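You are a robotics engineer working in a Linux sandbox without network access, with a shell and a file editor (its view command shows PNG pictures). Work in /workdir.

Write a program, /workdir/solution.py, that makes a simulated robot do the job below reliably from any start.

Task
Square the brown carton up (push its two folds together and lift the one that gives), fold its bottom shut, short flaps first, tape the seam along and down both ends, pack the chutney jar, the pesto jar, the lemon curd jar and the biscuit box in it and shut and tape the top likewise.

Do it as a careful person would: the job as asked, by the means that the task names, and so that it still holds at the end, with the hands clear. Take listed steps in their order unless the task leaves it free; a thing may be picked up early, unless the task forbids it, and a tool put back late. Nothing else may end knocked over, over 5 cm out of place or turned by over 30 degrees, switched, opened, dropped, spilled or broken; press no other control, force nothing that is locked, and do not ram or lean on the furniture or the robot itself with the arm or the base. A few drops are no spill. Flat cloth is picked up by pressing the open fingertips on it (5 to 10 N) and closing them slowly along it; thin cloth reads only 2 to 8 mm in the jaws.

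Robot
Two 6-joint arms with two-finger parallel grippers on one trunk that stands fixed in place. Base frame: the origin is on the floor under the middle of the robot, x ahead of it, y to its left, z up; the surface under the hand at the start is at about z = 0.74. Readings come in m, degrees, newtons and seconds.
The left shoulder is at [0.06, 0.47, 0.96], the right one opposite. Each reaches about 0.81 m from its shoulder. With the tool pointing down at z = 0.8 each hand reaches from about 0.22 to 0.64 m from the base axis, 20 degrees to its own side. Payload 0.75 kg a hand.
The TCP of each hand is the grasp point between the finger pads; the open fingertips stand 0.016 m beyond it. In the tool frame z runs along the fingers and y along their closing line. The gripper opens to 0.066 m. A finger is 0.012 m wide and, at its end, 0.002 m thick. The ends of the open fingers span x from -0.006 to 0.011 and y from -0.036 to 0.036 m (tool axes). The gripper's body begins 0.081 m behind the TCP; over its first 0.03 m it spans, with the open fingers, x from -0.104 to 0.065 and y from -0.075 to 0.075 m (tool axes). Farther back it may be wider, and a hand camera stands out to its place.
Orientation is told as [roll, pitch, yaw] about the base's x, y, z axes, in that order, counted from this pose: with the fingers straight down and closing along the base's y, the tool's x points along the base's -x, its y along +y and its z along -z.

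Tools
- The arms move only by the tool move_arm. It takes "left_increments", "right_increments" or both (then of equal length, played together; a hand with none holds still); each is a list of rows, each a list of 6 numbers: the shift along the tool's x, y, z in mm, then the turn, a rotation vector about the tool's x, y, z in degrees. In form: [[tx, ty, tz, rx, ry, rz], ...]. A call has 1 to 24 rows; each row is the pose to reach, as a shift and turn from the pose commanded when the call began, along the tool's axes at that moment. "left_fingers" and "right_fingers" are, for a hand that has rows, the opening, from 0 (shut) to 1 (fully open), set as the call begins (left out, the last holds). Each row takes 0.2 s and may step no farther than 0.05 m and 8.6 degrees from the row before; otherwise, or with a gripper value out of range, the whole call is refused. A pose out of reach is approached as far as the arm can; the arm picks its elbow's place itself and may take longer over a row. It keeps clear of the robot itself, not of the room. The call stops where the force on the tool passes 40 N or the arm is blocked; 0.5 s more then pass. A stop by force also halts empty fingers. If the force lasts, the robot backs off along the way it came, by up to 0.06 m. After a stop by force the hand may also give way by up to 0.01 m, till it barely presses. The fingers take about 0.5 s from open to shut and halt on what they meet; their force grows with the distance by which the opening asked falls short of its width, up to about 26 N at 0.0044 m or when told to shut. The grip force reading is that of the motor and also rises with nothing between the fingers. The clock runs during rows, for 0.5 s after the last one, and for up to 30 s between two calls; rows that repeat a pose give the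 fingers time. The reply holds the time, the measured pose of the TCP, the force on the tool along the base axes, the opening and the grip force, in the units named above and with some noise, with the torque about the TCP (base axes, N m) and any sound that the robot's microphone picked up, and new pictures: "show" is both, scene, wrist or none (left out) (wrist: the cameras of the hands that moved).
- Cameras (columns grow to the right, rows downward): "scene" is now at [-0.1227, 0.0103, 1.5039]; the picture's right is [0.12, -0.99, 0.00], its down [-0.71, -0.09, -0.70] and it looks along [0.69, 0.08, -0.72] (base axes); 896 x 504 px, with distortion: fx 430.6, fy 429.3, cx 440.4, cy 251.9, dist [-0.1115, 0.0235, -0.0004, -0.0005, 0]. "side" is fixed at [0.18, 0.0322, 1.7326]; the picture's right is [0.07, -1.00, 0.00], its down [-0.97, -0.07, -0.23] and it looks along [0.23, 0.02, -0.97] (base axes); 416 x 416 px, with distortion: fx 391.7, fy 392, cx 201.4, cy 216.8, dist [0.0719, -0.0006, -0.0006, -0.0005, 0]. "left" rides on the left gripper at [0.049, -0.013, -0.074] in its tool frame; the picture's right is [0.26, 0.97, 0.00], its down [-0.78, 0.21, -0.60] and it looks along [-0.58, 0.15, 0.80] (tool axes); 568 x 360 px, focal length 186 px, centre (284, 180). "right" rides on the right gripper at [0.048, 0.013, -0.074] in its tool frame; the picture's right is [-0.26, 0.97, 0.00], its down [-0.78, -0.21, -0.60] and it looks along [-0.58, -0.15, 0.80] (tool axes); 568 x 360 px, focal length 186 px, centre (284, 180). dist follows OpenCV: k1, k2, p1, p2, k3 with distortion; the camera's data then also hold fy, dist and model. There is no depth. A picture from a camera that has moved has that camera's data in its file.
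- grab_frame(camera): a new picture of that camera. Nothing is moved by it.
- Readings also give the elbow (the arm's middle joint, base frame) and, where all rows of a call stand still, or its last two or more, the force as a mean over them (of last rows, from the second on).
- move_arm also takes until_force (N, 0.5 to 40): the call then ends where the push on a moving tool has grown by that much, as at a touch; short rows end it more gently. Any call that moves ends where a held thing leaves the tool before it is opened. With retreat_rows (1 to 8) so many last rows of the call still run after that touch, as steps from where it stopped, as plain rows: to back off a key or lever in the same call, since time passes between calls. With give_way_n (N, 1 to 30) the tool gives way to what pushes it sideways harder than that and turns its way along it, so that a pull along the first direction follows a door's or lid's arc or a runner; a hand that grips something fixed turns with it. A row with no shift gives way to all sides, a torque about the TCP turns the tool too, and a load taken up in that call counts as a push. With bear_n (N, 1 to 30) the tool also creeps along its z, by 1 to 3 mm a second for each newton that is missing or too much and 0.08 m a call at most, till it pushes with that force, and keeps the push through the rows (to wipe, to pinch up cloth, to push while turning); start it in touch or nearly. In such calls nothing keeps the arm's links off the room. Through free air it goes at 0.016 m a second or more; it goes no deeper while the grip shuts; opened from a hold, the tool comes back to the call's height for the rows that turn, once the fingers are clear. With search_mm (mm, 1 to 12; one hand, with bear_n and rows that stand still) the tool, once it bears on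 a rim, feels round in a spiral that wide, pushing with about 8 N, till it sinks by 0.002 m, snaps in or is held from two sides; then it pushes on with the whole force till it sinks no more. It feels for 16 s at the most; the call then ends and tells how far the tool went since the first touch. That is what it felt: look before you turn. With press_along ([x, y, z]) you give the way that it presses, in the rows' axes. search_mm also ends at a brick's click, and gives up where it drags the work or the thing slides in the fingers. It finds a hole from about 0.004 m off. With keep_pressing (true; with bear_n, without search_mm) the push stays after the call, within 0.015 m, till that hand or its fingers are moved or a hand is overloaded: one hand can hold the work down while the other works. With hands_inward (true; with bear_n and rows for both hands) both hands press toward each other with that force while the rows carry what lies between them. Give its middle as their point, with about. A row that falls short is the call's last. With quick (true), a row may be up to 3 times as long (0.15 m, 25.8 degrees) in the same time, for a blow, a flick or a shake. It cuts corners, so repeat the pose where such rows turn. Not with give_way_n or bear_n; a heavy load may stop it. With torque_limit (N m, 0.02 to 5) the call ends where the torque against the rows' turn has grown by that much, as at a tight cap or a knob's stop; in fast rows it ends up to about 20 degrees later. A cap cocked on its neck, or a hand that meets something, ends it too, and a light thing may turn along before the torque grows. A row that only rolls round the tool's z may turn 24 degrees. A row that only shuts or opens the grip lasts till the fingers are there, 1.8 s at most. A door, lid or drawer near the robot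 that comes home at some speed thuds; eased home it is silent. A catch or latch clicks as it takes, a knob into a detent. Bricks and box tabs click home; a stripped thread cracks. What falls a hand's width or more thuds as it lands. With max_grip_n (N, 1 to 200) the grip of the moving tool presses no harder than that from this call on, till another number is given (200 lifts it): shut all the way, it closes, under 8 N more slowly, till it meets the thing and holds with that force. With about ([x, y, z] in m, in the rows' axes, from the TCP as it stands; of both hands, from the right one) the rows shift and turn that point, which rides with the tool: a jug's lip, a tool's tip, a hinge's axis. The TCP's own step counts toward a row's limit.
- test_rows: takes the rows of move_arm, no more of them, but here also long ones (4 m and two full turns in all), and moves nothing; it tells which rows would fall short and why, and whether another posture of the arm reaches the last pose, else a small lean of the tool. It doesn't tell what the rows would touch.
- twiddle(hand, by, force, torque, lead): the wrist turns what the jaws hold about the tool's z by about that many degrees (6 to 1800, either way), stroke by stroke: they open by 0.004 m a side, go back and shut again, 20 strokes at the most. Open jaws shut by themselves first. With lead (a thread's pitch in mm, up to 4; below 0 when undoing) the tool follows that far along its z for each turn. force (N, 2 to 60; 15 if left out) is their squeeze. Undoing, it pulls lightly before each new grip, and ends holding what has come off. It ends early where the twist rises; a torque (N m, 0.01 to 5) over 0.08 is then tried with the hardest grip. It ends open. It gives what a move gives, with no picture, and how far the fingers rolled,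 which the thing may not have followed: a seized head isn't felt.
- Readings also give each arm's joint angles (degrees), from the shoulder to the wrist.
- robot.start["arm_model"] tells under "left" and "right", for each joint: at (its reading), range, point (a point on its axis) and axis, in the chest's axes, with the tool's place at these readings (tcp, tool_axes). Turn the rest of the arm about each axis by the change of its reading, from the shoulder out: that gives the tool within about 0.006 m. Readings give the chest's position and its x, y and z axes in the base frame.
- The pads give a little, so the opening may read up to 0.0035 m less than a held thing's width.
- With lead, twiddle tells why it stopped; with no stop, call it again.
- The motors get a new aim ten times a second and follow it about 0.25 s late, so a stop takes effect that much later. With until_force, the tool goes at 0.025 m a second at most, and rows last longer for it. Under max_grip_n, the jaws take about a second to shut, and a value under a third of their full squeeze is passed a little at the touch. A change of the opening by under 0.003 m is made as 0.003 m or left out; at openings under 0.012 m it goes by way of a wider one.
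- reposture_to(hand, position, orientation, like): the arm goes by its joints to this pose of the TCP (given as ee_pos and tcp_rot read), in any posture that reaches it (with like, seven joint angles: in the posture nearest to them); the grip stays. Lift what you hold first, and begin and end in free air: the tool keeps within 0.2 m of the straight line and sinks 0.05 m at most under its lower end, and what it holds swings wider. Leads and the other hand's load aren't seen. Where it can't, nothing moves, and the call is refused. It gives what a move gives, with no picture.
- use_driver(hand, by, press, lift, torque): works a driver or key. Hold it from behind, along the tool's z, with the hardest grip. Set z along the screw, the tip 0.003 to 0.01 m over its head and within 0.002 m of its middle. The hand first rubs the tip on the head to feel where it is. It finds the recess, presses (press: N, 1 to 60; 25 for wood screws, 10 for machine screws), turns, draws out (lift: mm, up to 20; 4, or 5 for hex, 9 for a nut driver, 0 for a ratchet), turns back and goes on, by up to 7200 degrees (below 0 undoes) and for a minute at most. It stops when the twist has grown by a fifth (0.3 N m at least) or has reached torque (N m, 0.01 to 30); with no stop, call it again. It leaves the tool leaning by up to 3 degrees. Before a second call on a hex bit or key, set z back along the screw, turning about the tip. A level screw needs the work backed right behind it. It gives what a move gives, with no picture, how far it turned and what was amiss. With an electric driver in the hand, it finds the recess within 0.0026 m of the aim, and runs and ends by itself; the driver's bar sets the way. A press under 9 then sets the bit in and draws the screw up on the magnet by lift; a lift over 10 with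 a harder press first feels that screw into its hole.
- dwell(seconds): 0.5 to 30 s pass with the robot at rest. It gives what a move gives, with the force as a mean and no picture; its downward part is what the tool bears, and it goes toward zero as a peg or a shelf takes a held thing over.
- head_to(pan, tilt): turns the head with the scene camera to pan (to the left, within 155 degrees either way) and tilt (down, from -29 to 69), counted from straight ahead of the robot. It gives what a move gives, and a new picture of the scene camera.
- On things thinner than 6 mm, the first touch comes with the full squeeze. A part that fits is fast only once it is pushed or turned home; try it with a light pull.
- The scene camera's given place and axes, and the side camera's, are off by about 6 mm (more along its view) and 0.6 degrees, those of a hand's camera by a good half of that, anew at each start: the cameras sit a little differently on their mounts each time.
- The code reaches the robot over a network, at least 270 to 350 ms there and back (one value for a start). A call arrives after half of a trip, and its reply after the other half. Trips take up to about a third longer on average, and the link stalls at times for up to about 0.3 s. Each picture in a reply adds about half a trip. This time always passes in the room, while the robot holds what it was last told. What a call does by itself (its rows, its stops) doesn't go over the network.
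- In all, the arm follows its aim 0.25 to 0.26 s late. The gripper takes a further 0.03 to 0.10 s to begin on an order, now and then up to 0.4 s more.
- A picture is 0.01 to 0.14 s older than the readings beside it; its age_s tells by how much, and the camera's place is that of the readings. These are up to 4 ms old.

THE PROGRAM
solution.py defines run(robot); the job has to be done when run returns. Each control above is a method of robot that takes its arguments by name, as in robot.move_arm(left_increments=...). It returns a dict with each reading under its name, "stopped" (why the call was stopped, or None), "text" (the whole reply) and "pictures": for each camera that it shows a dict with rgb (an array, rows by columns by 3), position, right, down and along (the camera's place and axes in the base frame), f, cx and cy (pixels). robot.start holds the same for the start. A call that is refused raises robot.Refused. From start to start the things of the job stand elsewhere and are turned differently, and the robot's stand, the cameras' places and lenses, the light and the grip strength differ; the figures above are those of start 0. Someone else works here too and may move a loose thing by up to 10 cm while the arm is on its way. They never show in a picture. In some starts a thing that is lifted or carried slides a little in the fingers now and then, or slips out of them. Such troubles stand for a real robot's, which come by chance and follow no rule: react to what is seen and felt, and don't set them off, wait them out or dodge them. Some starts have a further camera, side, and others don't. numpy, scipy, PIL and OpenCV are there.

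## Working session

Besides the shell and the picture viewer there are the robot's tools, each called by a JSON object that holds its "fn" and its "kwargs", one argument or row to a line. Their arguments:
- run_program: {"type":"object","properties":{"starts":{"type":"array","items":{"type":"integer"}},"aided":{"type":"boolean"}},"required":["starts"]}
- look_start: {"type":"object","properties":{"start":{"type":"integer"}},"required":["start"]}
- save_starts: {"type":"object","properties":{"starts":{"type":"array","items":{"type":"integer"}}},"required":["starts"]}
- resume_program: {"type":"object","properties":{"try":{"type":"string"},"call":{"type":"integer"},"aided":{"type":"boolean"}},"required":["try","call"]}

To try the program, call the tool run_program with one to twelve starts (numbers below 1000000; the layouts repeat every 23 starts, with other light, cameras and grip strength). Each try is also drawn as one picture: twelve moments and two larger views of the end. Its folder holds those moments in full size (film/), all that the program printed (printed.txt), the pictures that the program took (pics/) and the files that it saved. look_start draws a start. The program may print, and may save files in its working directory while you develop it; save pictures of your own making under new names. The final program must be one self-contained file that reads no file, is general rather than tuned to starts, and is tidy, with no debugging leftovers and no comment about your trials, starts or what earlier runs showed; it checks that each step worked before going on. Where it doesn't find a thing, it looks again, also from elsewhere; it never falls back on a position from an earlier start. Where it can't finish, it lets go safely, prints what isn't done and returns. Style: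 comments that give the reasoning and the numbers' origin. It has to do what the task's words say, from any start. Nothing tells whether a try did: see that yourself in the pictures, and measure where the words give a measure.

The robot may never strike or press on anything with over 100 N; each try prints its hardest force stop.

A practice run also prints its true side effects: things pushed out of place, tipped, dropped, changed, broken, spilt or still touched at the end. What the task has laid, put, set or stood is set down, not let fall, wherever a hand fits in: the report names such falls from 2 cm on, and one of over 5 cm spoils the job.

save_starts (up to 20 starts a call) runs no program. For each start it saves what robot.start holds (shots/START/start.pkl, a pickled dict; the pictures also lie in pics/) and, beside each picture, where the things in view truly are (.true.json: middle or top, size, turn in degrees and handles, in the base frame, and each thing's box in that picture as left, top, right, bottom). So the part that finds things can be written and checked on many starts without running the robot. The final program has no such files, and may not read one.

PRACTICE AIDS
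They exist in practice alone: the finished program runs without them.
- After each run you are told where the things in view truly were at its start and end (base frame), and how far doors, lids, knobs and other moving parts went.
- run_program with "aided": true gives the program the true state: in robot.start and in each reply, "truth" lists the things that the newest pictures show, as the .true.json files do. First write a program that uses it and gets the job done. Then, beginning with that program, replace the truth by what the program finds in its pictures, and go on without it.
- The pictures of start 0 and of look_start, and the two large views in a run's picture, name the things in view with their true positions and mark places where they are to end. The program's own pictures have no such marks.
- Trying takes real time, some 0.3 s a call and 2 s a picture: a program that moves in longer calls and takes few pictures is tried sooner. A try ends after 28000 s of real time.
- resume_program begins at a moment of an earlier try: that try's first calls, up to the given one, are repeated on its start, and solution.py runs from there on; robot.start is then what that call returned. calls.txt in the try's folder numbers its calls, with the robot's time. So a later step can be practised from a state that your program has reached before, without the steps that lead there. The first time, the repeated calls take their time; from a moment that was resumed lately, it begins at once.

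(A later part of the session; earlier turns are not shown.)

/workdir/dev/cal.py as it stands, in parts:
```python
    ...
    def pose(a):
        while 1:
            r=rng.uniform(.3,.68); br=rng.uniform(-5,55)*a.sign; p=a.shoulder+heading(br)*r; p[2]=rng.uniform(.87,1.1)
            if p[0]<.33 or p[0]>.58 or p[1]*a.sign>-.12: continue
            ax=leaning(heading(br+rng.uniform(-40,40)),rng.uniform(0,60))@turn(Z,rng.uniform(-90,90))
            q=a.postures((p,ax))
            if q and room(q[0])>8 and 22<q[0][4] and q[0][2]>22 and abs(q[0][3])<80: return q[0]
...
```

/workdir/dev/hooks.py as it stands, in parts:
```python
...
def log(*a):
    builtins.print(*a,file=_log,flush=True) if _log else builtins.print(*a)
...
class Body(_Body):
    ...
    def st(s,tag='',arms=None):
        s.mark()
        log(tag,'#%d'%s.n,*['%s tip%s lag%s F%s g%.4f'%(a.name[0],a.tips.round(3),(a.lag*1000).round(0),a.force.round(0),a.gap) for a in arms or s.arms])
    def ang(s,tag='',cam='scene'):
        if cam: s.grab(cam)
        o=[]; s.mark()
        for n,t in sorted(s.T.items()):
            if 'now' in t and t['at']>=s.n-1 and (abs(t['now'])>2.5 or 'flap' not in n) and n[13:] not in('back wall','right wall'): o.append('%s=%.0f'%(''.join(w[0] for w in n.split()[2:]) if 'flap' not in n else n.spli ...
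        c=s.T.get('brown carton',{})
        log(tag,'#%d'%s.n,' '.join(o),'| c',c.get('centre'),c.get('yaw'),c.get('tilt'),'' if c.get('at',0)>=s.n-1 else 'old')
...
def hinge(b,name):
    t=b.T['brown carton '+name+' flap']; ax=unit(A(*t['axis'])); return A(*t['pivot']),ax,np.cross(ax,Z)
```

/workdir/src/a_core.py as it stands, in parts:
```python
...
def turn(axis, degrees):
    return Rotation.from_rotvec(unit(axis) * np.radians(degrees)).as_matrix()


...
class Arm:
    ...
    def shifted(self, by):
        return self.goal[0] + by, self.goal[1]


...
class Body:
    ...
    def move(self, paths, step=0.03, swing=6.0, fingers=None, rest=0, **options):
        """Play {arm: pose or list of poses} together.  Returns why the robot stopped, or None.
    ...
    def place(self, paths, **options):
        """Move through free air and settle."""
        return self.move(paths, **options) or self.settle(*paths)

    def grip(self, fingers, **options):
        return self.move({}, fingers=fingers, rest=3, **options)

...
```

```bash
cd /workdir && cat dev/hooks.py && cat dev/e12.py && cat dev/e11.py && cat dev/e10.py && cat dev/dry.py && cat mk.sh && ls . dev src
```

```text
# ======================= development hooks =======================
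import builtins,pickle,os,glob,time as _time
np.set_printoptions(precision=4, suppress=True, linewidth=200)
_log=open('log.txt','a') if os.path.exists('.link') else None
def log(*a):
    builtins.print(*a,file=_log,flush=True) if _log else builtins.print(*a)
A=vec
_Body=Body
class Body(_Body):
    def __init__(s,robot,resume=None):
        _Body.__init__(s,robot); s.n=0; s.T={}; s.hist={}; s.note(robot.start); s.extra={}
        if resume:
            run,n=resume; H=pickle.load(open(glob.glob('/workdir/runs/%s*/hist.pkl'%run)[0],'rb'))
            s.n=n; s.hist={k:v for k,v in H.items() if k<=n}; st=pickle.loads(H[n])
            for a in s.arms:
                if n and 'left_ee_pos' in robot.start: a.__dict__.update({k:v for k,v in st[a.name].items() if k not in('pose','joints','force','gap')})
                else: a.__dict__.update(st[a.name])
            s.T=st['T']; s.extra=st['extra']
        else:
            for a in s.arms: s.reposture(a,a.joints)
    def note(s,r):
        for t in r.get('truth') or []: s.T[t['name']]=dict(t,at=s.n)
        if r.get('stopped'): log('STOPPED',s.n,r['stopped'][:110])
        ex=[l for l in r['text'].split('\n') if l and not l.startswith(('left_','right_','chest','head pan','time_s','taken','left joints allow','right joints allow','stops so far','stopped in'))]
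        if ex: log('  [%d]'%s.n,' | '.join(ex))
    def call(s,name,**k):
        r=_Body.call(s,name,**k); s.n+=1; s.note(r)
        if name=='move_arm' and not r['stopped']:
            with open('stiff.pkl','ab') as f: pickle.dump([(a.name,a.nearest(a.sent,a.goal_joints),a.joints,a.force,r[a.name+'_moment']) for a in s.arms],f)
        return r
    def mark(s,tag=None):
        s.hist[s.n]=pickle.dumps(dict(left=s.left.__dict__,right=s.right.__dict__,T=s.T,extra=s.extra)); pickle.dump(s.hist,open('hist.pkl','wb'))
        if tag: log('== MARK',tag,s.n)
    def grab(s,*cams):
        for c in cams: r=s.call('grab_frame',camera=c)
        return r['pictures'][cams[-1]]
    def st(s,tag='',arms=None):
        s.mark()
        log(tag,'#%d'%s.n,*['%s tip%s lag%s F%s g%.4f'%(a.name[0],a.tips.round(3),(a.lag*1000).round(0),a.force.round(0),a.gap) for a in arms or s.arms])
    def ang(s,tag='',cam='scene'):
        if cam: s.grab(cam)
        o=[]; s.mark()
        for n,t in sorted(s.T.items()):
            if 'now' in t and t['at']>=s.n-1 and (abs(t['now'])>2.5 or 'flap' not in n) and n[13:] not in('back wall','right wall'): o.append('%s=%.0f'%(''.join(w[0] for w in n.split()[2:]) if 'flap' not in n else n.split()[2][:2]+n.split()[3][0].upper(),t['now']))
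        c=s.T.get('brown carton',{})
        log(tag,'#%d'%s.n,' '.join(o),'| c',c.get('centre'),c.get('yaw'),c.get('tilt'),'' if c.get('at',0)>=s.n-1 else 'old')
    def repo(s,arm,pose,flip=0):
        q=arm.postures(pose)[flip]; arm.goal_joints=q; arm.lean*=0; arm.trim*=0; p,R=arm.sent=arm.aim(pose)
        return s.call('reposture_to',hand=arm.name,position=list(map(float,p)),orientation=list(map(float,Rotation.from_matrix(R@FINGERS_DOWN).as_euler('xyz',degrees=True))),like=list(map(float,np.insert(q,2,0))))
def flat_frame(T):
    i=T['brown carton inside']; u=heading(i['yaw']); v=np.cross(Z,u)
    o=A(*i['top'])+v*.0445; o[2]=.74
    return o,u,v
def dump(b,*names):
    for n,t in sorted(b.T.items()):
        if t['at']>=b.n-1 and any(k in n for k in names): log('    ',n,{k:v for k,v in t.items() if k not in('name','box','at','moves','shut_open')})
def cframe(b):
    c=b.T['brown carton']; u=heading(c['yaw']); return A(*c['centre'][:2],.74),u,np.cross(Z,u)
def hinge(b,name):
    t=b.T['brown carton '+name+' flap']; ax=unit(A(*t['axis'])); return A(*t['pivot']),ax,np.cross(ax,Z)
def about(pose,h,axis,deg):
    Rm=turn(axis,deg); return h+Rm@(pose[0]-h),Rm@pose[1]
def run(robot):
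    b=Body(robot,resume=('032',77)); L,R=b.arms
    hp,xp,ip=hinge(b,'front bottom'); hq,xq,iq=hinge(b,'back bottom'); log(hp,xp,ip,hq,xq,iq)
    a=heading(138); la=tool_axes(-Z-a*.35,a)
    b.travel({L:L.postures((hp+Z*.11+a*.02,la))[0]},fingers={L:.7})
    b.place({L:(hp+Z*.055,la)}); b.grip({L:0}); b.st('pinch'); b.ang()
    pl,pr=L.goal,R.goal; last=0
    for k in (15,30,50,0):
        b.move({L:[about(pl,hp,np.cross(Z,ip),-t) for t in np.linspace(last,k,5)],R:[about(pr,hq,np.cross(Z,iq),-t) for t in np.linspace(last,k,5)]},swing=4,rest=2); last=k
        b.st(k); b.ang()
    b.grip({L:.6}); b.ang('open')
    p0=L.shifted(ip*.02+Z*.015); b.place({L:p0}); b.st('pad',[L])
    for k in (10,20,30,45):
        t=np.radians(k); b.move({L:(p0[0]+.056*(ip*np.sin(t)+Z*(np.cos(t)-1)),p0[1])},step=.01,rest=2); b.st(k,[L]); b.ang()
    b.move({L:p0},step=.01,rest=2); b.ang('back')
def run(robot):
    b=Body(robot,resume=('036',112)); L,R=b.arms
    a,c=b.extra['a'],b.extra['c']; n=np.cross(a,Z)
    hr=hinge(b,'left bottom')[0]
    def pad(ang,r,tilt,half=.02,off=.002):
        t=np.radians(ang); d=Z*np.cos(t)+a*np.sin(t); nn=-a*np.cos(t)+Z*np.sin(t)
        ax=tool_axes(-Z*np.cos(np.radians(tilt))+a*np.sin(np.radians(tilt)),-n); up=np.cross(ax[:,2],ax[:,0]); up*=np.sign(up@a)
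        return tips_at(hr+d*r+nn*off+up*half,ax)
    def arc(x,y): b.move({R:[pad(k,.058-.012*np.clip((k-90)/45,0,1),min(22,10+k*.15)) for k in np.linspace(x,y,int(abs(x-y)/10)+2)]},step=.012,rest=2)
    arc(110,30)
    for n_ in (1,3,6):
        arc(30,110); b.ang()
        for k in range(n_): b.call('dwell',seconds=30)
        b.st(n_,[R]); b.ang(); arc(110,30); b.ang('   rest')
    b.call('dwell',seconds=30); b.ang('later')
    b.mark()
def run(robot):
    b=Body(robot,resume=('026',64)); L,R=b.arms
    o,u,v=cframe(b); P,ax=R.goal
    c=A(.36,-.06,0)
    def hang(hd,dip=0):
        uu=heading(hd); return turn(np.cross(Z,uu),dip)@tool_axes(-Z,uu)
    u0=bearing(u); vv=heading(-135)
    b.move({R:[(P+Z*.06+v*.02,turn(u,-15)@ax),(P+Z*.13+v*.05,turn(u,-35)@ax),(P+Z*.13+v*.07,hang(u0))]},step=.015,swing=4); b.ang('vertical')
    b.move({R:[(vec(.37,-.19,1.02),hang(-145,12)),(c+Z*1.0+vv*.073,hang(135,12))]},step=.015,swing=4); b.ang('yawed')
    b.move({R:(c+Z*1.0+vv*.073,hang(135))}); b.ang('level')
    b.place({R:R.shifted(-Z*.015)}); b.feel({R:-Z},.03,lag=.002,step=.003); b.st('down',[R]); b.ang(); b.mark()
    b.grip({R:.6}); b.move({R:R.shifted(Z*.06)},fingers={R:.6}); b.ang()
    hl,hr=hinge(b,'right bottom')[0],hinge(b,'left bottom')[0]
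    a=unit(hl-hr); c=(hl+hr)/2
    H={L:(c+a*.102,-a),R:(c-a*.102,a)}
    axs={m:tool_axes(-Z+H[m][1]*.3,H[m][1]) for m in b.arms}
    def at(arm,ang,r,off=.006):
        h,inw=H[arm]; t=np.radians(ang); d=Z*np.cos(t)+inw*np.sin(t); n=-inw*np.cos(t)+Z*np.sin(t)
        return tips_at(h+d*r+n*off,axs[arm])
    b.travel({m:m.postures(at(m,0,.11,.03))[0] for m in b.arms},fingers={L:1,R:1})
    b.place({m:at(m,0,.06,.022) for m in b.arms}); b.ang(); b.mark()
    last=0
    for A_ in (30,60,90,110):
        b.move({m:[at(m,k,.06-.01*min(1,k/90)) for k in np.arange(last,A_+1,10)] for m in b.arms},step=.012,rest=2); b.st(A_); b.ang(); b.mark()
        last=max(0,A_-60)
        b.move({m:[at(m,k,.06-.01*min(1,k/90),.009) for k in np.arange(A_,last-1,-10)] for m in b.arms},step=.012,rest=2); b.ang('   back')
import glob
for f in sorted(glob.glob('/workdir/src/*.py')): exec(open(f).read())
np.set_printoptions(precision=3,suppress=True,linewidth=200)
A=vec
def jp(q): return ' '.join('%5.0f'%x for x in q) if q is not None else 'none'
def dry(arm,q,poses,show=3):
    cur=arm.chain(q)[2]; k=0; worst=(999,999,0)
    for p in poses:
        n=int(max(np.linalg.norm(p[0]-cur[0])/.03,np.linalg.norm(rotvec(cur[1].T@p[1]))/6))+1
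        for s in between(cur,p,n):
            q2=arm.nearest(s,q)
            if q2 is None: print('unreachable',s[0]); return None
            worst=(min(worst[0],room(q2)),min(worst[1],abs(q2[4])),max(worst[2],np.abs(q2-q).max())); q=q2; k+=1
            if show and k%show==0: print('  ',jp(q),s[0])
        cur=p
    print('end',jp(q),'room %.0f minq5 %.0f maxstep %.0f'%worst); return q
def low(arm,q):
    p,R=arm.chain(q)[2]
    pts=[A(0,y,.016) for y in(-.036,.036)]+[A(x,y,z) for x,y,z in((0,.075,-.085),(0,-.075,-.085),(-.104,0,-.085),(-.104,0,-.125),(.065,0,-.08))]
    P=np.array([p+R@t for t in pts]); return P[P[:,2].argmin()]
def jdry(arm,q0,q1):
    for t in np.linspace(0,1,7): q=q0+(q1-q0)*t; print('  ',jp(q),arm.chain(q)[2][0],'low',low(arm,q))
R=Arm('right');L=Arm('left')
#!/bin/bash
cd /workdir; cat src/*.py dev/hooks.py "$@" > solution.py; python3 -m py_compile solution.py
.:
L
__pycache__
dev
mk.sh
pics
runs
shots
solution.py
src
start0
v

dev:
an1.py
an2.py
an3.py
an4.py
an5.py
cal.py
cam.py
dry.py
e1.py
e10.py
e11.py
e12.py
e2.py
e3.py
e4.py
e5.py
e6.py
e7.py
e8.py
e9.py
gun0.py
hooks.py
lay.py
lib.py
mont.py
t.py

src:
a_core.py
```

```bash
cd /workdir && cat dev/e6.py && cat dev/gun0.py && ./L 039 && cat shots/0/pics/000_scene.true.json | head -c 7000
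```

```text
def cframe(b):
    c=b.T['brown carton']; u=heading(c['yaw']); return A(*c['centre'][:2],.74),u,np.cross(Z,u)
def run(robot):
    b=Body(robot,resume=('024',9)); L,R=b.arms
    o,u,v=cframe(b); Apt=o-u*.1; B=o+u*.1; C=o+u*.25
    def hook(tip,tilt):
        s,c=np.sin(np.radians(tilt)),np.cos(np.radians(tilt)); ax=tool_axes(-u*s-Z*c,-v); up=-u*c+Z*s
        return tips_at(tip+up*.034,ax)
    b.move({L:tips_at(Apt-u*.025+Z*.06,leaning(u,15)),R:hook(C+u*.025+Z*.06,35)},fingers={L:0,R:1})
    b.place({L:tips_at(Apt-u*.016+Z*.016,leaning(u,15)),R:hook(C+u*.016+Z*.018,35)})
    b.feel({L:-Z,R:-Z},.03,lag=.003,step=.003); b.st('down')
    b.move({a:(a.goal[0]+Z*(a.pose[0][2]-a.goal[0][2]+(.008 if a is R else -.004)),a.goal[1]) for a in b.arms}); b.settle(R); b.st('up')
    b.feel({R:-u},.07,lag=.007,step=.008); b.st('in'); b.mark()
    R.goal=(R.pose[0],R.goal[1]); R.push=-u*5
    b.move({R:R.shifted(Z*.04-u*.003)},step=.01); b.st('lift'); b.ang()
    for f in (8,12,16,20):
        R.push=-u*f; b.move({R:R.goal},rest=2); b.st(f,[R]); b.ang()
        if b.T['brown carton left wall']['now']>5: break
    else: return
    R.push=-u*4; b.move({R:R.goal})
    b.mark(); o,u,v=cframe(b); B=o+u*.1
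    lt=L.tips
    def at(a,r,tilt,dz=0,s=0):
        t=np.radians(a); return hook(B+u*s+r*(np.cos(t)*u+Z*np.sin(t))+Z*(.006+dz),tilt)
    R.push=-u*2
    for a,r,t,s,tl in((35,.145,35,0,15),(50,.14,35,.0,25),(65,.135,25,.03,38),(80,.128,8,.07,42)):
        b.move({R:at(a,r,t,s=s),L:tips_at(lt+u*s+Z*(.008 if a>40 else 0),leaning(u,tl))},step=.012); b.st(a); b.ang()
    b.mark(); R.push*=0
    b.move({L:L.shifted(-u*.02+Z*.04)}); b.move({L:L.shifted(-u*.1+Z*.15)}); b.ang('L away')
    for a in (100,120,135,148):
        b.move({R:at(a,.15,4,-.012,s)},step=.012); b.st(a,[R]); b.ang(); b.mark()
    b.move({R:[at(120,.15,4,-.005,s),at(90,.15,4,.01,s),at(90,.15,4,.04,s)]},step=.015); b.ang('released'); b.mark()
    b.call('dwell',seconds=20); b.ang('later')
al=np.radians(47)
eT=A(np.cos(al),0,np.sin(al)); nT=A(0,-1,0); G=np.column_stack([eT,nT,np.cross(eT,nT)])
ROLLER=G@A(.194,-.0325,.013)
def gunpose(P,T,phi):
    zg=np.cross(Z,T); e=-(T*np.cos(np.radians(phi))+Z*np.sin(np.radians(phi))); R=np.column_stack([e,np.cross(zg,e),zg])@G.T
    return P-R@ROLLER,R
def gun(b,cam='side'):
    b.grab(cam); t=b.T.get('red tape gun'); R=b.right
    d=R.pose[1].T@(A(*t['centre'])-A(*t['handles'][0]))
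    log('   gun',t['centre'],t['yaw'],t['tilt'],t['foot_top_z'],'ang %.1f'%np.degrees(np.arctan2(d[2],d[0])),'c in tool',(R.pose[1].T@(t['centre']-R.pose[0])).round(3),'old' if t['at']<b.n else '',{k:v for k,v in t.items() if k not in('name','centre','yaw','tilt','foot_top_z','handles','at','size','box')})
/workdir/runs/039_start0/ 02:05
[0.406 0.014 0.917] [ 0.7413 -0.6712  0.    ] [-0.6712 -0.7413  0.    ] [ 0.292 -0.089  0.917] [-0.7413  0.6712  0.    ] [ 0.6712  0.7413 -0.    ]
pinch #81 l tip[0.408 0.008 0.956] lag[2. 2. 1.] F[-5.  5. -1.] g0.0027 r tip[ 0.31  -0.111  0.962] lag[-2. -0. -2.] F[1. 1. 6.] g0.0025
 #82 lw=84 | c [0.407, 0.014, 0.866] 138.0 90 
15 #83 l tip[0.41  0.013 0.958] lag[ 7.  5. -2.] F[  6. -12.   1.] g0.0027 r tip[ 0.301 -0.121  0.959] lag[ 0.  1. -2.] F[8. 8. 0.] g0.0027
 #84 baB=-14 frB=-13 lw=86 | c [0.404, 0.014, 0.869] 136.0 91 
30 #85 l tip[0.415 0.019 0.954] lag[ 8.  6. -3.] F[-1. -3.  3.] g0.0032 r tip[ 0.294 -0.127  0.953] lag[ 0.  0. -2.] F[5. 8. 1.] g0.0027
 #86 baB=-28 frB=-24 lw=85 | c [0.403, 0.014, 0.868] 136.0 90 
{"time_s": 0.0, "things": [{"name": "brown carton", "centre": [0.358, 0.006, 0.742], "size": [0.2, 0.101, 0.004], "yaw": -72.0, "tilt": 0, "foot_top_z": [0.74, 0.743]}, {"name": "chutney jar", "centre": [0.684, 0.192, 0.778], "size": [0.052, 0.052, 0.069], "yaw": 73.0, "tilt": 0, "foot_top_z": [0.744, 0.813], "box": [395, 203, 417, 236]}, {"name": "brown carton inside", "top": [0.316, -0.008, 0.818], "size": [0.188, 0.138], "yaw": -72.0}, {"name": "pesto jar", "centre": [0.605, 0.204, 0.778], "size": [0.052, 0.052, 0.069], "yaw": 82.0, "tilt": 0, "foot_top_z": [0.744, 0.813], "box": [385, 224, 408, 258]}, {"name": "lemon curd jar", "centre": [0.526, 0.217, 0.778], "size": [0.052, 0.052, 0.069], "yaw": 91.0, "tilt": 0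, "foot_top_z": [0.744, 0.813], "box": [372, 246, 397, 281]}, {"name": "biscuit box", "centre": [0.447, 0.229, 0.774], "size": [0.045, 0.085, 0.06], "yaw": 81.0, "tilt": 0, "foot_top_z": [0.744, 0.804], "box": [353, 267, 390, 316]}, {"name": "brown carton back bottom flap", "centre": [0.319, -0.164, 0.751], "handles": [[0.3, -0.204, 0.751]], "moves": "turns", "axis": [0.3, -0.95, 0.0], "pivot": [0.355, -0.153, 0.751], "now": 0.0, "shut_open": [90.0, 0.0], "box": [503, 341, 610, 394]}, {"name": "brown carton back wall", "centre": [0.404, -0.137, 0.751], "moves": "turns", "axis": [-0.95, -0.3, 0.0], "pivot": [0.434, -0.232, 0.749], "now": 178.0, "shut_open": [90.0, 0.0], "box": [488, 302, 596, 360]}, {"name": "brown carton front bottom flap", "centre": [0.274, -0.021, 0.742], "handles": [[0.235, 0.001, 0.742]], "moves": "turns", "axis": [-0.3, 0.95, 0.0], "pivot": [0.31, -0.01, 0.742], "now": 0.0, "shut_open": [90.0, 0.0], "box": [430, 360, 538, 407]}, {"name": "brown carton left bottom flap", "centre": [0.27, 0.004, 0.748], "handles": [[0.249, -0.028, 0.749]], "moves": "turns", "axis": [0.3, -0.95, 0.03], "pivot": [0.306, 0.015, 0.748], "now": 0.0, "shut_open": [90.0, 0.0], "box": [429, 357, 512, 406]}, {"name": "brown carton left wall", "centre": [0.351, 0.03, 0.748], "moves": "turns", "axis": [-0.95, -0.3, 0.0], "pivot": [0.373, -0.042, 0.749], "now": 2.0, "shut_open": [90.0, 0.0], "box": [419, 319, 502, 373]}, {"name": "brown carton back top flap", "centre": [0.488, -0.11, 0.751], "handles": [[0.517, -0.101, 0.751]], "moves": "turns", "axis": [-0.3, 0.95, 0.0], "pivot": [0.452, -0.122, 0.751], "now": 0.0, "shut_open": [90.0, 0.0], "box": [481, 278, 574, 317]}, {"name": "brown carton front top flap", "centre": [0.443, 0.033, 0.742], "handles": [[0.471, 0.042, 0.742]], "moves":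 "turns", "axis": [0.3, -0.95, 0.0], "pivot": [0.406, 0.021, 0.742], "now": 0.0, "shut_open": [90.0, 0.0], "box": [415, 292, 490, 329]}, {"name": "brown carton left top flap", "centre": [0.432, 0.055, 0.748], "handles": [[0.46, 0.064, 0.748]], "moves": "turns", "axis": [-0.3, 0.95, -0.03], "pivot": [0.395, 0.044, 0.748], "now": 0.0, "shut_open": [90.0, 0.0], "box": [415, 292, 487, 332]}, {"name": "pantry tray", "centre": [0.558, 0.212, 0.746], "size": [0.11, 0.34, 0.012], "yaw": 81.0, "tilt": 0, "foot_top_z": [0.74, 0.752], "box": [342, 214, 431, 326]}]}
```

View /workdir/start0/pics/000_scene.png

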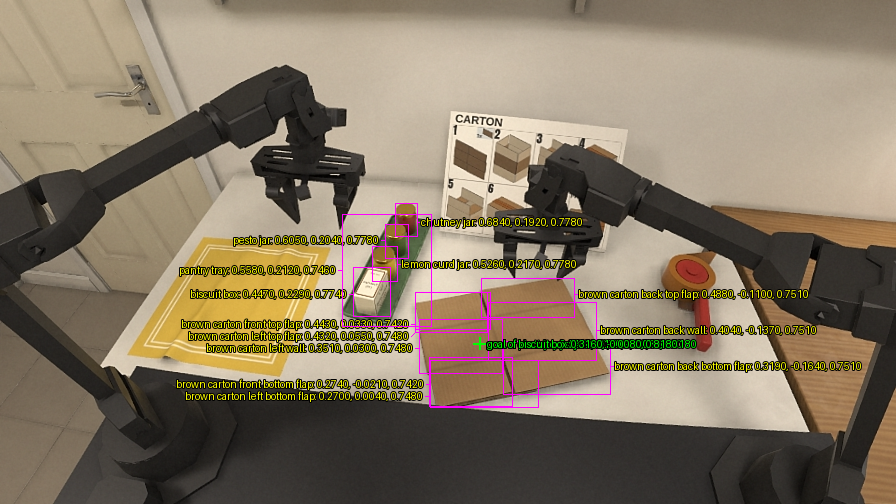

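```bash
cd /workdir && cat > dev/e13.py <<'EOF'
def about(pose,h,axis,deg):
    Rm=turn(axis,deg); return h+Rm@(pose[0]-h),Rm@pose[1]
def run(robot):
    b=Body(robot,resume=('039',86)); L,R=b.arms
    hp,xp,ip=hinge(b,'front bottom'); hq,xq,iq=hinge(b,'back bottom'); log(hp,xp,ip,hq,xq,iq)
    ax=np.cross(Z,ip); pl=about(L.goal,hp,ax,30); last=30
    for k in (50,70):
        b.move({L:[about(pl,hp,ax,-t) for t in np.linspace(last,k,5)]},swing=4,rest=2); last=k
        b.st(k); b.ang()
    b.grip({L:.9}); b.ang('open')
    b.move({L:[about(pl,hp,ax,-t) for t in np.linspace(last,35,5)]},swing=4,rest=2); b.ang('35 open')
    b.move({L:[about(pl,hp,ax,-t) for t in np.linspace(35,0,5)]},swing=4,rest=2,fingers={L:.6}); b.ang('0 open')
    b.move({R:[about(R.goal,hq,np.cross(Z,iq),t) for t in np.linspace(0,28,5)]},swing=4,rest=2); b.ang('R back')
    p0=L.shifted(ip*.02+Z*.015); b.place({L:p0}); b.st('pad'); b.ang()
    for k in (10,20,30,45):
        t=np.radians(k); b.move({L:(p0[0]+.056*(ip*np.sin(t)+Z*(np.cos(t)-1)),p0[1])},step=.01,rest=2); b.st(k); b.ang()
    b.move({L:(p0[0]-ip*.02,p0[1])},step=.01,rest=2); b.ang('back')
EOF
./mk.sh dev/e13.py
```

```text
(no output)
```

{"fn": "resume_program", "kwargs": {
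  "try": "039",
  "call": 86,
  "aided": true
}}

```text
refused: try: one of 028_start0, 029_start0, 030_start0, 031_start0, 032_start0, 033_start0, 034_start0, 035_start0, 036_start0, 037_start0, 038_start0, 039_start0
```

```bash
cd /workdir && ./L
```

```text
/workdir/runs/039_start0/ 02:06
[0.406 0.014 0.917] [ 0.7413 -0.6712  0.    ] [-0.6712 -0.7413  0.    ] [ 0.292 -0.089  0.917] [-0.7413  0.6712  0.    ] [ 0.6712  0.7413 -0.    ]
pinch #81 l tip[0.408 0.008 0.956] lag[2. 2. 1.] F[-5.  5. -1.] g0.0027 r tip[ 0.31  -0.111  0.962] lag[-2. -0. -2.] F[1. 1. 6.] g0.0025
 #82 lw=84 | c [0.407, 0.014, 0.866] 138.0 90 
15 #83 l tip[0.41  0.013 0.958] lag[ 7.  5. -2.] F[  6. -12.   1.] g0.0027 r tip[ 0.301 -0.121  0.959] lag[ 0.  1. -2.] F[8. 8. 0.] g0.0027
 #84 baB=-14 frB=-13 lw=86 | c [0.404, 0.014, 0.869] 136.0 91 
30 #85 l tip[0.415 0.019 0.954] lag[ 8.  6. -3.] F[-1. -3.  3.] g0.0032 r tip[ 0.294 -0.127  0.953] lag[ 0.  0. -2.] F[5. 8. 1.] g0.0027
 #86 baB=-28 frB=-24 lw=85 | c [0.403, 0.014, 0.868] 136.0 90 
```

{"fn": "resume_program", "kwargs": {
  "try": "039_start0",
  "call": 86,
  "aided": true
}}

```text
start 0: the program ran to its end; ended at 160 s after 25 calls; force stops 0; side effects: carton back bottom is still touched; carton front bottom is still touched; picture: runs/040_start0/film.png
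truly, at the start (base frame, m): brown carton middle [0.358, 0.006, 0.742], turned -72.0 degrees; chutney jar middle [0.684, 0.192, 0.778], turned 73.0 degrees; brown carton inside top [0.316, -0.008, 0.818], turned -72.0 degrees; pesto jar middle [0.605, 0.204, 0.778], turned 82.0 degrees; lemon curd jar middle [0.526, 0.217, 0.778], turned 91.0 degrees; biscuit box middle [0.447, 0.229, 0.774], turned 81.0 degrees; brown carton back bottom flap middle [0.319, -0.164, 0.751], turned to 0.0 degrees (shut 90.0, open 0.0); brown carton back wall middle [0.404, -0.137, 0.751], turned to 178.0 degrees (shut 90.0, open 0.0); brown carton front bottom flap middle [0.274, -0.021, 0.742], turned to 0.0 degrees (shut 90.0, open 0.0); brown carton left bottom flap middle [0.27, 0.004, 0.748], turned to 0.0 degrees (shut 90.0, open 0.0); brown carton left wall middle [0.351, 0.03, 0.748], turned to 2.0 degrees (shut 90.0, open 0.0); brown carton back top flap middle [0.488, -0.11, 0.751], turned to 0.0 degrees (shut 90.0, open 0.0); brown carton front top flap middle [0.443, 0.033, 0.742], turned to 0.0 degrees (shut 90.0, open 0.0); brown carton left top flap middle [0.432, 0.055, 0.748], turned to 0.0 degrees (shut 90.0, open 0.0); pantry tray middle [0.558, 0.212, 0.746], turned 81.0 degrees
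truly, at the end (base frame, m): brown carton middle [0.405, 0.015, 0.869], turned 138.0 degrees; chutney jar middle [0.684, 0.192, 0.778], turned 73.0 degrees; brown carton inside top [0.353, -0.042, 0.912], turned 138.0 degrees; pesto jar middle [0.605, 0.204, 0.778], turned 82.0 degrees; lemon curd jar middle [0.526, 0.217, 0.778], turned 91.0 degrees; biscuit box middle [0.447, 0.229, 0.774], turned 81.0 degrees; brown carton back bottom flap middle [0.288, -0.09, 0.955], turned to -3.6 degrees (shut 90.0, open 0.0); brown carton front bottom flap middle [0.412, 0.023, 0.956], turned to -17.8 degrees (shut 90.0, open 0.0); brown carton back wall middle [0.291, -0.087, 0.866], turned to 96.0 degrees (shut 90.0, open 0.0); brown carton left bottom flap middle [0.422, -0.106, 0.953], turned to 0.0 degrees (shut 90.0, open 0.0); brown carton right bottom flap middle [0.272, 0.032, 0.953], turned to 0.0 degrees (shut 90.0, open 0.0); brown carton left wall middle [0.423, -0.105, 0.868], turned to 84.0 degrees (shut 90.0, open 0.0); brown carton right wall middle [0.273, 0.033, 0.868], turned to 84.0 degrees (shut 90.0, open 0.0); brown carton back top flap middle [0.292, -0.086, 0.778], turned to 1.3 degrees (shut 90.0, open 0.0); brown carton front top flap middle [0.406, 0.016, 0.78], turned to 0.8 degrees (shut 90.0, open 0.0); brown carton left top flap middle [0.424, -0.104, 0.783], turned to 0.0 degrees (shut 90.0, open 0.0)
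truly, parts that move: brown carton back bottom flap turns from 90 (shut) to 0 (open) degrees: 0 at the start, -29.3 to 0 on the way, -3.6 at the end; brown carton back wall turns from 90 (shut) to 0 (open) degrees: 178 at the start, 94.1 to 178 on the way, 96 at the end; brown carton front bottom flap turns from 90 (shut) to 0 (open) degrees: 0 at the start, -65.4 to 1.2 on the way, -17.8 at the end; brown carton left bottom flap turns from 90 (shut) to 0 (open) degrees: 0 at the start, 0 to 0 on the way, 0 at the end; brown carton left wall turns from 90 (shut) to 0 (open) degrees: 2 at the start, 2 to 85.9 on the way, 84 at the end; brown carton back top flap turns from 90 (shut) to 0 (open) degrees: 0 at the start, -1.3 to 2.1 on the way, 1.3 at the end; brown carton front top flap turns from 90 (shut) to 0 (open) degrees: 0 at the start, 0 to 1.4 on the way, 0.8 at the end; brown carton left top flap turns from 90 (shut) to 0 (open) degrees: 0 at the start, 0 to 0 on the way, 0 at the end
```

```bash
cd /workdir && ./L; nproc; free -g
```

```text
/workdir/runs/040_start0/ 02:09
[0.403 0.014 0.919] [ 0.722  -0.6919 -0.01  ] [-0.6919 -0.722   0.    ] [ 0.288 -0.088  0.918] [-0.722   0.6919  0.01  ] [ 0.6919  0.722  -0.    ]
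50 #87 l tip[0.424 0.027 0.945] lag[ 6.  5. -3.] F[-1. -2.  2.] g0.0032 r tip[ 0.294 -0.127  0.953] lag[ 1.  0. -2.] F[ 4.  6. -0.] g0.0027
 #88 baB=-29 frB=-44 lw=84 | c [0.404, 0.013, 0.867] 136.0 90 
70 #89 l tip[0.43  0.033 0.931] lag[ 4.  4. -1.] F[-10.   3.   2.] g0.0029 r tip[ 0.293 -0.128  0.953] lag[ 1.  1. -2.] F[ 5.  4. -1.] g0.0027
 #90 baB=-29 frB=-65 lw=84 | c [0.404, 0.012, 0.867] 136.0 90 
open #92 baB=-29 frB=-44 lw=84 | c [0.403, 0.013, 0.868] 137.0 90 
35 open #94 baB=-28 frB=-33 lw=83 | c [0.402, 0.014, 0.871] 138.0 91 
0 open #96 baB=-20 frB=-32 lw=83 | c [0.405, 0.02, 0.898] 138.0 101 
R back #98 baB=-3 frB=-21 lw=83 | c [0.408, 0.017, 0.874] 137.0 92 
pad #100 l tip[ 0.4   -0.001  0.977] lag[-4. -2. -4.] F[-5. 12. -3.] g0.0401 r tip[ 0.304 -0.11   0.962] lag[ 3. -4. -4.] F[-5. -6. -1.] g0.0025
 #101 frB=-11 lw=83 | c [0.407, 0.017, 0.877] 138.0 94 
10 #102 l tip[ 0.4   -0.004  0.977] lag[-10.  -6.  -4.] F[-3. 12. -3.] g0.0401 r tip[ 0.304 -0.11   0.962] lag[ 3. -4. -4.] F[-4. -6. -0.] g0.0025
 #103 frB=-9 lw=83 | c [0.408, 0.016, 0.876] 138.0 93 
20 #104 l tip[ 0.401 -0.005  0.976] lag[-18. -12.  -6.] F[-3. 17. -1.] g0.0399 r tip[ 0.306 -0.112  0.962] lag[ 1. -2. -3.] F[-5. -8. -1.] g0.0025
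 #105 frB=-9 lw=83 | c [0.408, 0.015, 0.876] 138.0 93 
30 #106 l tip[ 0.406 -0.008  0.975] lag[-28. -16.  -9.] F[7. 4. 7.] g0.0399 r tip[ 0.309 -0.115  0.961] lag[-1.  1. -3.] F[ -5. -12.  -1.] g0.0025
 #107 frB=-10 lw=84 | c [0.412, 0.012, 0.875] 137.0 93 
45 #108 l tip[ 0.408 -0.009  0.973] lag[-38. -22. -16.] F[ 5. 12.  9.] g0.0399 r tip[ 0.309 -0.116  0.961] lag[-1.  2. -3.] F[ -6. -11.   0.] g0.0025
 #109 frB=-10 lw=84 | c [0.412, 0.01, 0.874] 136.0 93 
back #111 baB=-4 frB=-18 lw=84 | c [0.405, 0.015, 0.869] 138.0 91 
2
               total        used        free      shared  buff/cache   available
Mem:               3           0           3           0           0           3
Swap:              0           0           0
```

```bash
cd /workdir && for r in 035 036 037 038; do W=170 ./L $r | cut -c1-150 | head -40; done
```

```text
/workdir/runs/035_start0/ 02:11
 #90 baB=-2 baT=0 bw=96 frB=1 frT=1 leB=0 lw=84 riB=1 riT=0 rw=84 | c [0.406, 0.018, 0.866] 139.0 90 
== MARK  90
15 #91 l tip[0.275 0.031 0.922] lag[-1. -0.  0.] F[-2. -0.  7.] g0.0025 r tip[ 0.41  -0.086  0.976] lag[-7.  6. -2.] F[12.  9.  3.] g0.0405
 #92 baB=-2 baT=0 bw=95 frB=1 frT=1 leB=9 lw=85 riB=1 riT=0 rw=85 | c [0.405, 0.018, 0.867] 139.0 90 
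== MARK  92
30 #93 l tip[0.275 0.031 0.922] lag[-1. -0.  0.] F[-2.  2.  6.] g0.0025 r tip[ 0.405 -0.081  0.976] lag[-12.  10.  -7.] F[10.  4.  2.] g0.0407
 #94 baB=-2 baT=0 bw=95 frB=1 frT=1 leB=16 lw=85 riB=1 riT=0 rw=85 | c [0.404, 0.018, 0.867] 139.0 90 
== MARK  94
60 #95 l tip[0.275 0.031 0.922] lag[-1. -0.  0.] F[ 0. -0.  5.] g0.0025 r tip[ 0.386 -0.064  0.963] lag[ -9.   8. -12.] F[6. 1. 6.] g0.0403
 #96 baB=-2 baT=1 bw=94 frB=-1 leB=46 leT=0 lw=86 riB=1 riT=0 rw=86 | c [0.403, 0.019, 0.867] 139.0 90 
== MARK  96
90 #97 l tip[0.277 0.032 0.922] lag[-3. -1.  0.] F[0. 1. 6.] g0.0023 r tip[ 0.377 -0.053  0.937] lag[ -6.   2. -14.] F[ 1. -2. 15.] g0.0397
 #98 baB=-2 bw=93 frB=-6 frT=2 leB=79 leT=0 lw=87 riB=1 riT=0 rw=87 | c [0.404, 0.02, 0.866] 139.0 90 
== MARK  98
   back #100 baB=-2 baT=-0 bw=93 frB=-2 frT=2 leB=48 lw=87 riB=1 riT=0 rw=87 | c [0.404, 0.02, 0.866] 139.0 90 
110 #101 l tip[0.276 0.032 0.922] lag[-2. -1.  0.] F[-0.  0.  5.] g0.0023 r tip[ 0.371 -0.049  0.911] lag[ 2. -4. -7.] F[1. 1. 6.] g0.0399
 #102 baB=-2 bw=93 frB=-2 frT=1 leB=106 leT=0 lw=87 riB=1 riT=0 rw=87 | c [0.403, 0.02, 0.866] 138.0 90 
== MARK  102
   back #104 baB=-2 bw=93 frB=-2 frT=1 leB=69 leT=0 lw=87 riB=1 riT=0 rw=87 | c [0.403, 0.02, 0.866] 138.0 90 
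== MARK  104
/workdir/runs/036_start0/ 02:11
rest #106 baB=-2 baT=0 bw=93 frB=-2 frT=1 leB=56 lw=87 riB=1 riT=0 rw=87 | c [0.403, 0.02, 0.866] 138.0 90 
110 #107 r tip[ 0.366 -0.046  0.912] lag[  9. -10.  -8.] F[1. 2. 4.] g0.0397
 #108 baB=-2 bw=92 frB=-2 frT=1 leB=102 leT=0 lw=88 riB=1 riT=0 rw=88 | c [0.403, 0.02, 0.866] 138.0 90 
== MARK  108
   rest #110 baB=-2 baT=0 bw=93 frB=-2 frT=1 leB=58 lw=87 riB=1 riT=0 rw=87 | c [0.403, 0.02, 0.866] 138.0 90 
110 #111 r tip[ 0.366 -0.047  0.911] lag[ 9. -9. -7.] F[1. 2. 5.] g0.0397
 #112 baB=-2 bw=93 frB=-2 frT=1 leB=102 leT=0 lw=87 riB=1 riT=0 rw=87 | c [0.403, 0.02, 0.866] 138.0 90 
== MARK  112
   rest #114 baB=-2 baT=0 bw=93 frB=-2 frT=1 leB=59 lw=87 riB=1 riT=0 rw=87 | c [0.403, 0.02, 0.866] 138.0 90 
130 #115 r tip[ 0.372 -0.053  0.898] lag[ 12. -12.  -6.] F[-2.  2.  4.] g0.0395
 #116 baB=-2 bw=93 frB=-2 frT=1 leB=116 leT=0 lw=87 riB=1 riT=0 rw=87 | c [0.403, 0.02, 0.866] 138.0 90 
== MARK  116
   rest #118 baB=-2 baT=0 bw=93 frB=-2 frT=1 leB=65 lw=87 riB=1 riT=0 rw=87 | c [0.403, 0.02, 0.866] 138.0 90 
150 #119 r tip[ 0.38  -0.059  0.888] lag[ 14. -15.  -6.] F[-0.  3.  4.] g0.0395
 #120 baB=-2 baT=-0 bw=93 frB=-2 frT=1 leB=130 leT=0 lw=87 riB=1 rw=87 | c [0.403, 0.02, 0.866] 138.0 90 
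== MARK  120
   rest #123 baB=-2 baT=0 bw=93 frB=-1 frT=1 leB=79 lw=87 riB=1 riT=0 rw=87 | c [0.403, 0.02, 0.866] 138.0 90 
150 #124 r tip[ 0.38  -0.061  0.886] lag[ 13. -13.  -5.] F[-2.  3.  4.] g0.0395
 #125 baB=-2 baT=0 bw=93 frB=-1 frT=1 leB=132 leT=0 lw=87 riB=1 rw=87 | c [0.403, 0.02, 0.866] 138.0 90 
== MARK  125
   rest #128 baB=-2 baT=0 bw=93 frB=-1 frT=1 leB=96 lw=87 riB=1 riT=0 rw=87 | c [0.403, 0.019, 0.866] 138.0 90 
later #130 baB=-2 baT=0 bw=93 frB=-1 frT=1 leB=95 lw=87 riB=1 riT=0 rw=87 | c [0.403, 0.019, 0.866] 138.0 90 
== MARK  130
/workdir/runs/037_start0/ 02:11
/workdir/runs/038_start0/ 02:11
 #115 leB=90 lw=87 | c [0.404, 0.02, 0.866] 138.0 90 
1 #116 r tip[ 0.366 -0.042  0.925] lag[  9. -14. -20.] F[-0.  3. 16.] g0.0399
 #117 leB=91 lw=87 | c [0.403, 0.02, 0.866] 138.0 90 
   rest #119 leB=59 lw=88 | c [0.403, 0.02, 0.866] 138.0 90 
 #121 leB=91 lw=87 | c [0.404, 0.021, 0.866] 138.0 90 
3 #124 r tip[ 0.366 -0.041  0.925] lag[  9. -15. -20.] F[-1.  2. 15.] g0.0399
 #125 leB=91 lw=87 | c [0.404, 0.021, 0.866] 138.0 90 
   rest #127 leB=59 lw=88 | c [0.403, 0.02, 0.866] 138.0 90 
 #129 leB=102 lw=87 | c [0.403, 0.02, 0.866] 138.0 90 
6 #135 r tip[ 0.367 -0.049  0.905] lag[ 8. -8. -1.] F[-1.  1.  2.] g0.0397
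 #136 leB=108 lw=87 | c [0.403, 0.019, 0.866] 138.0 90 
   rest #138 leB=64 lw=87 | c [0.403, 0.019, 0.866] 138.0 90 
later #140 leB=64 lw=87 | c [0.403, 0.019, 0.866] 138.0 90 
```

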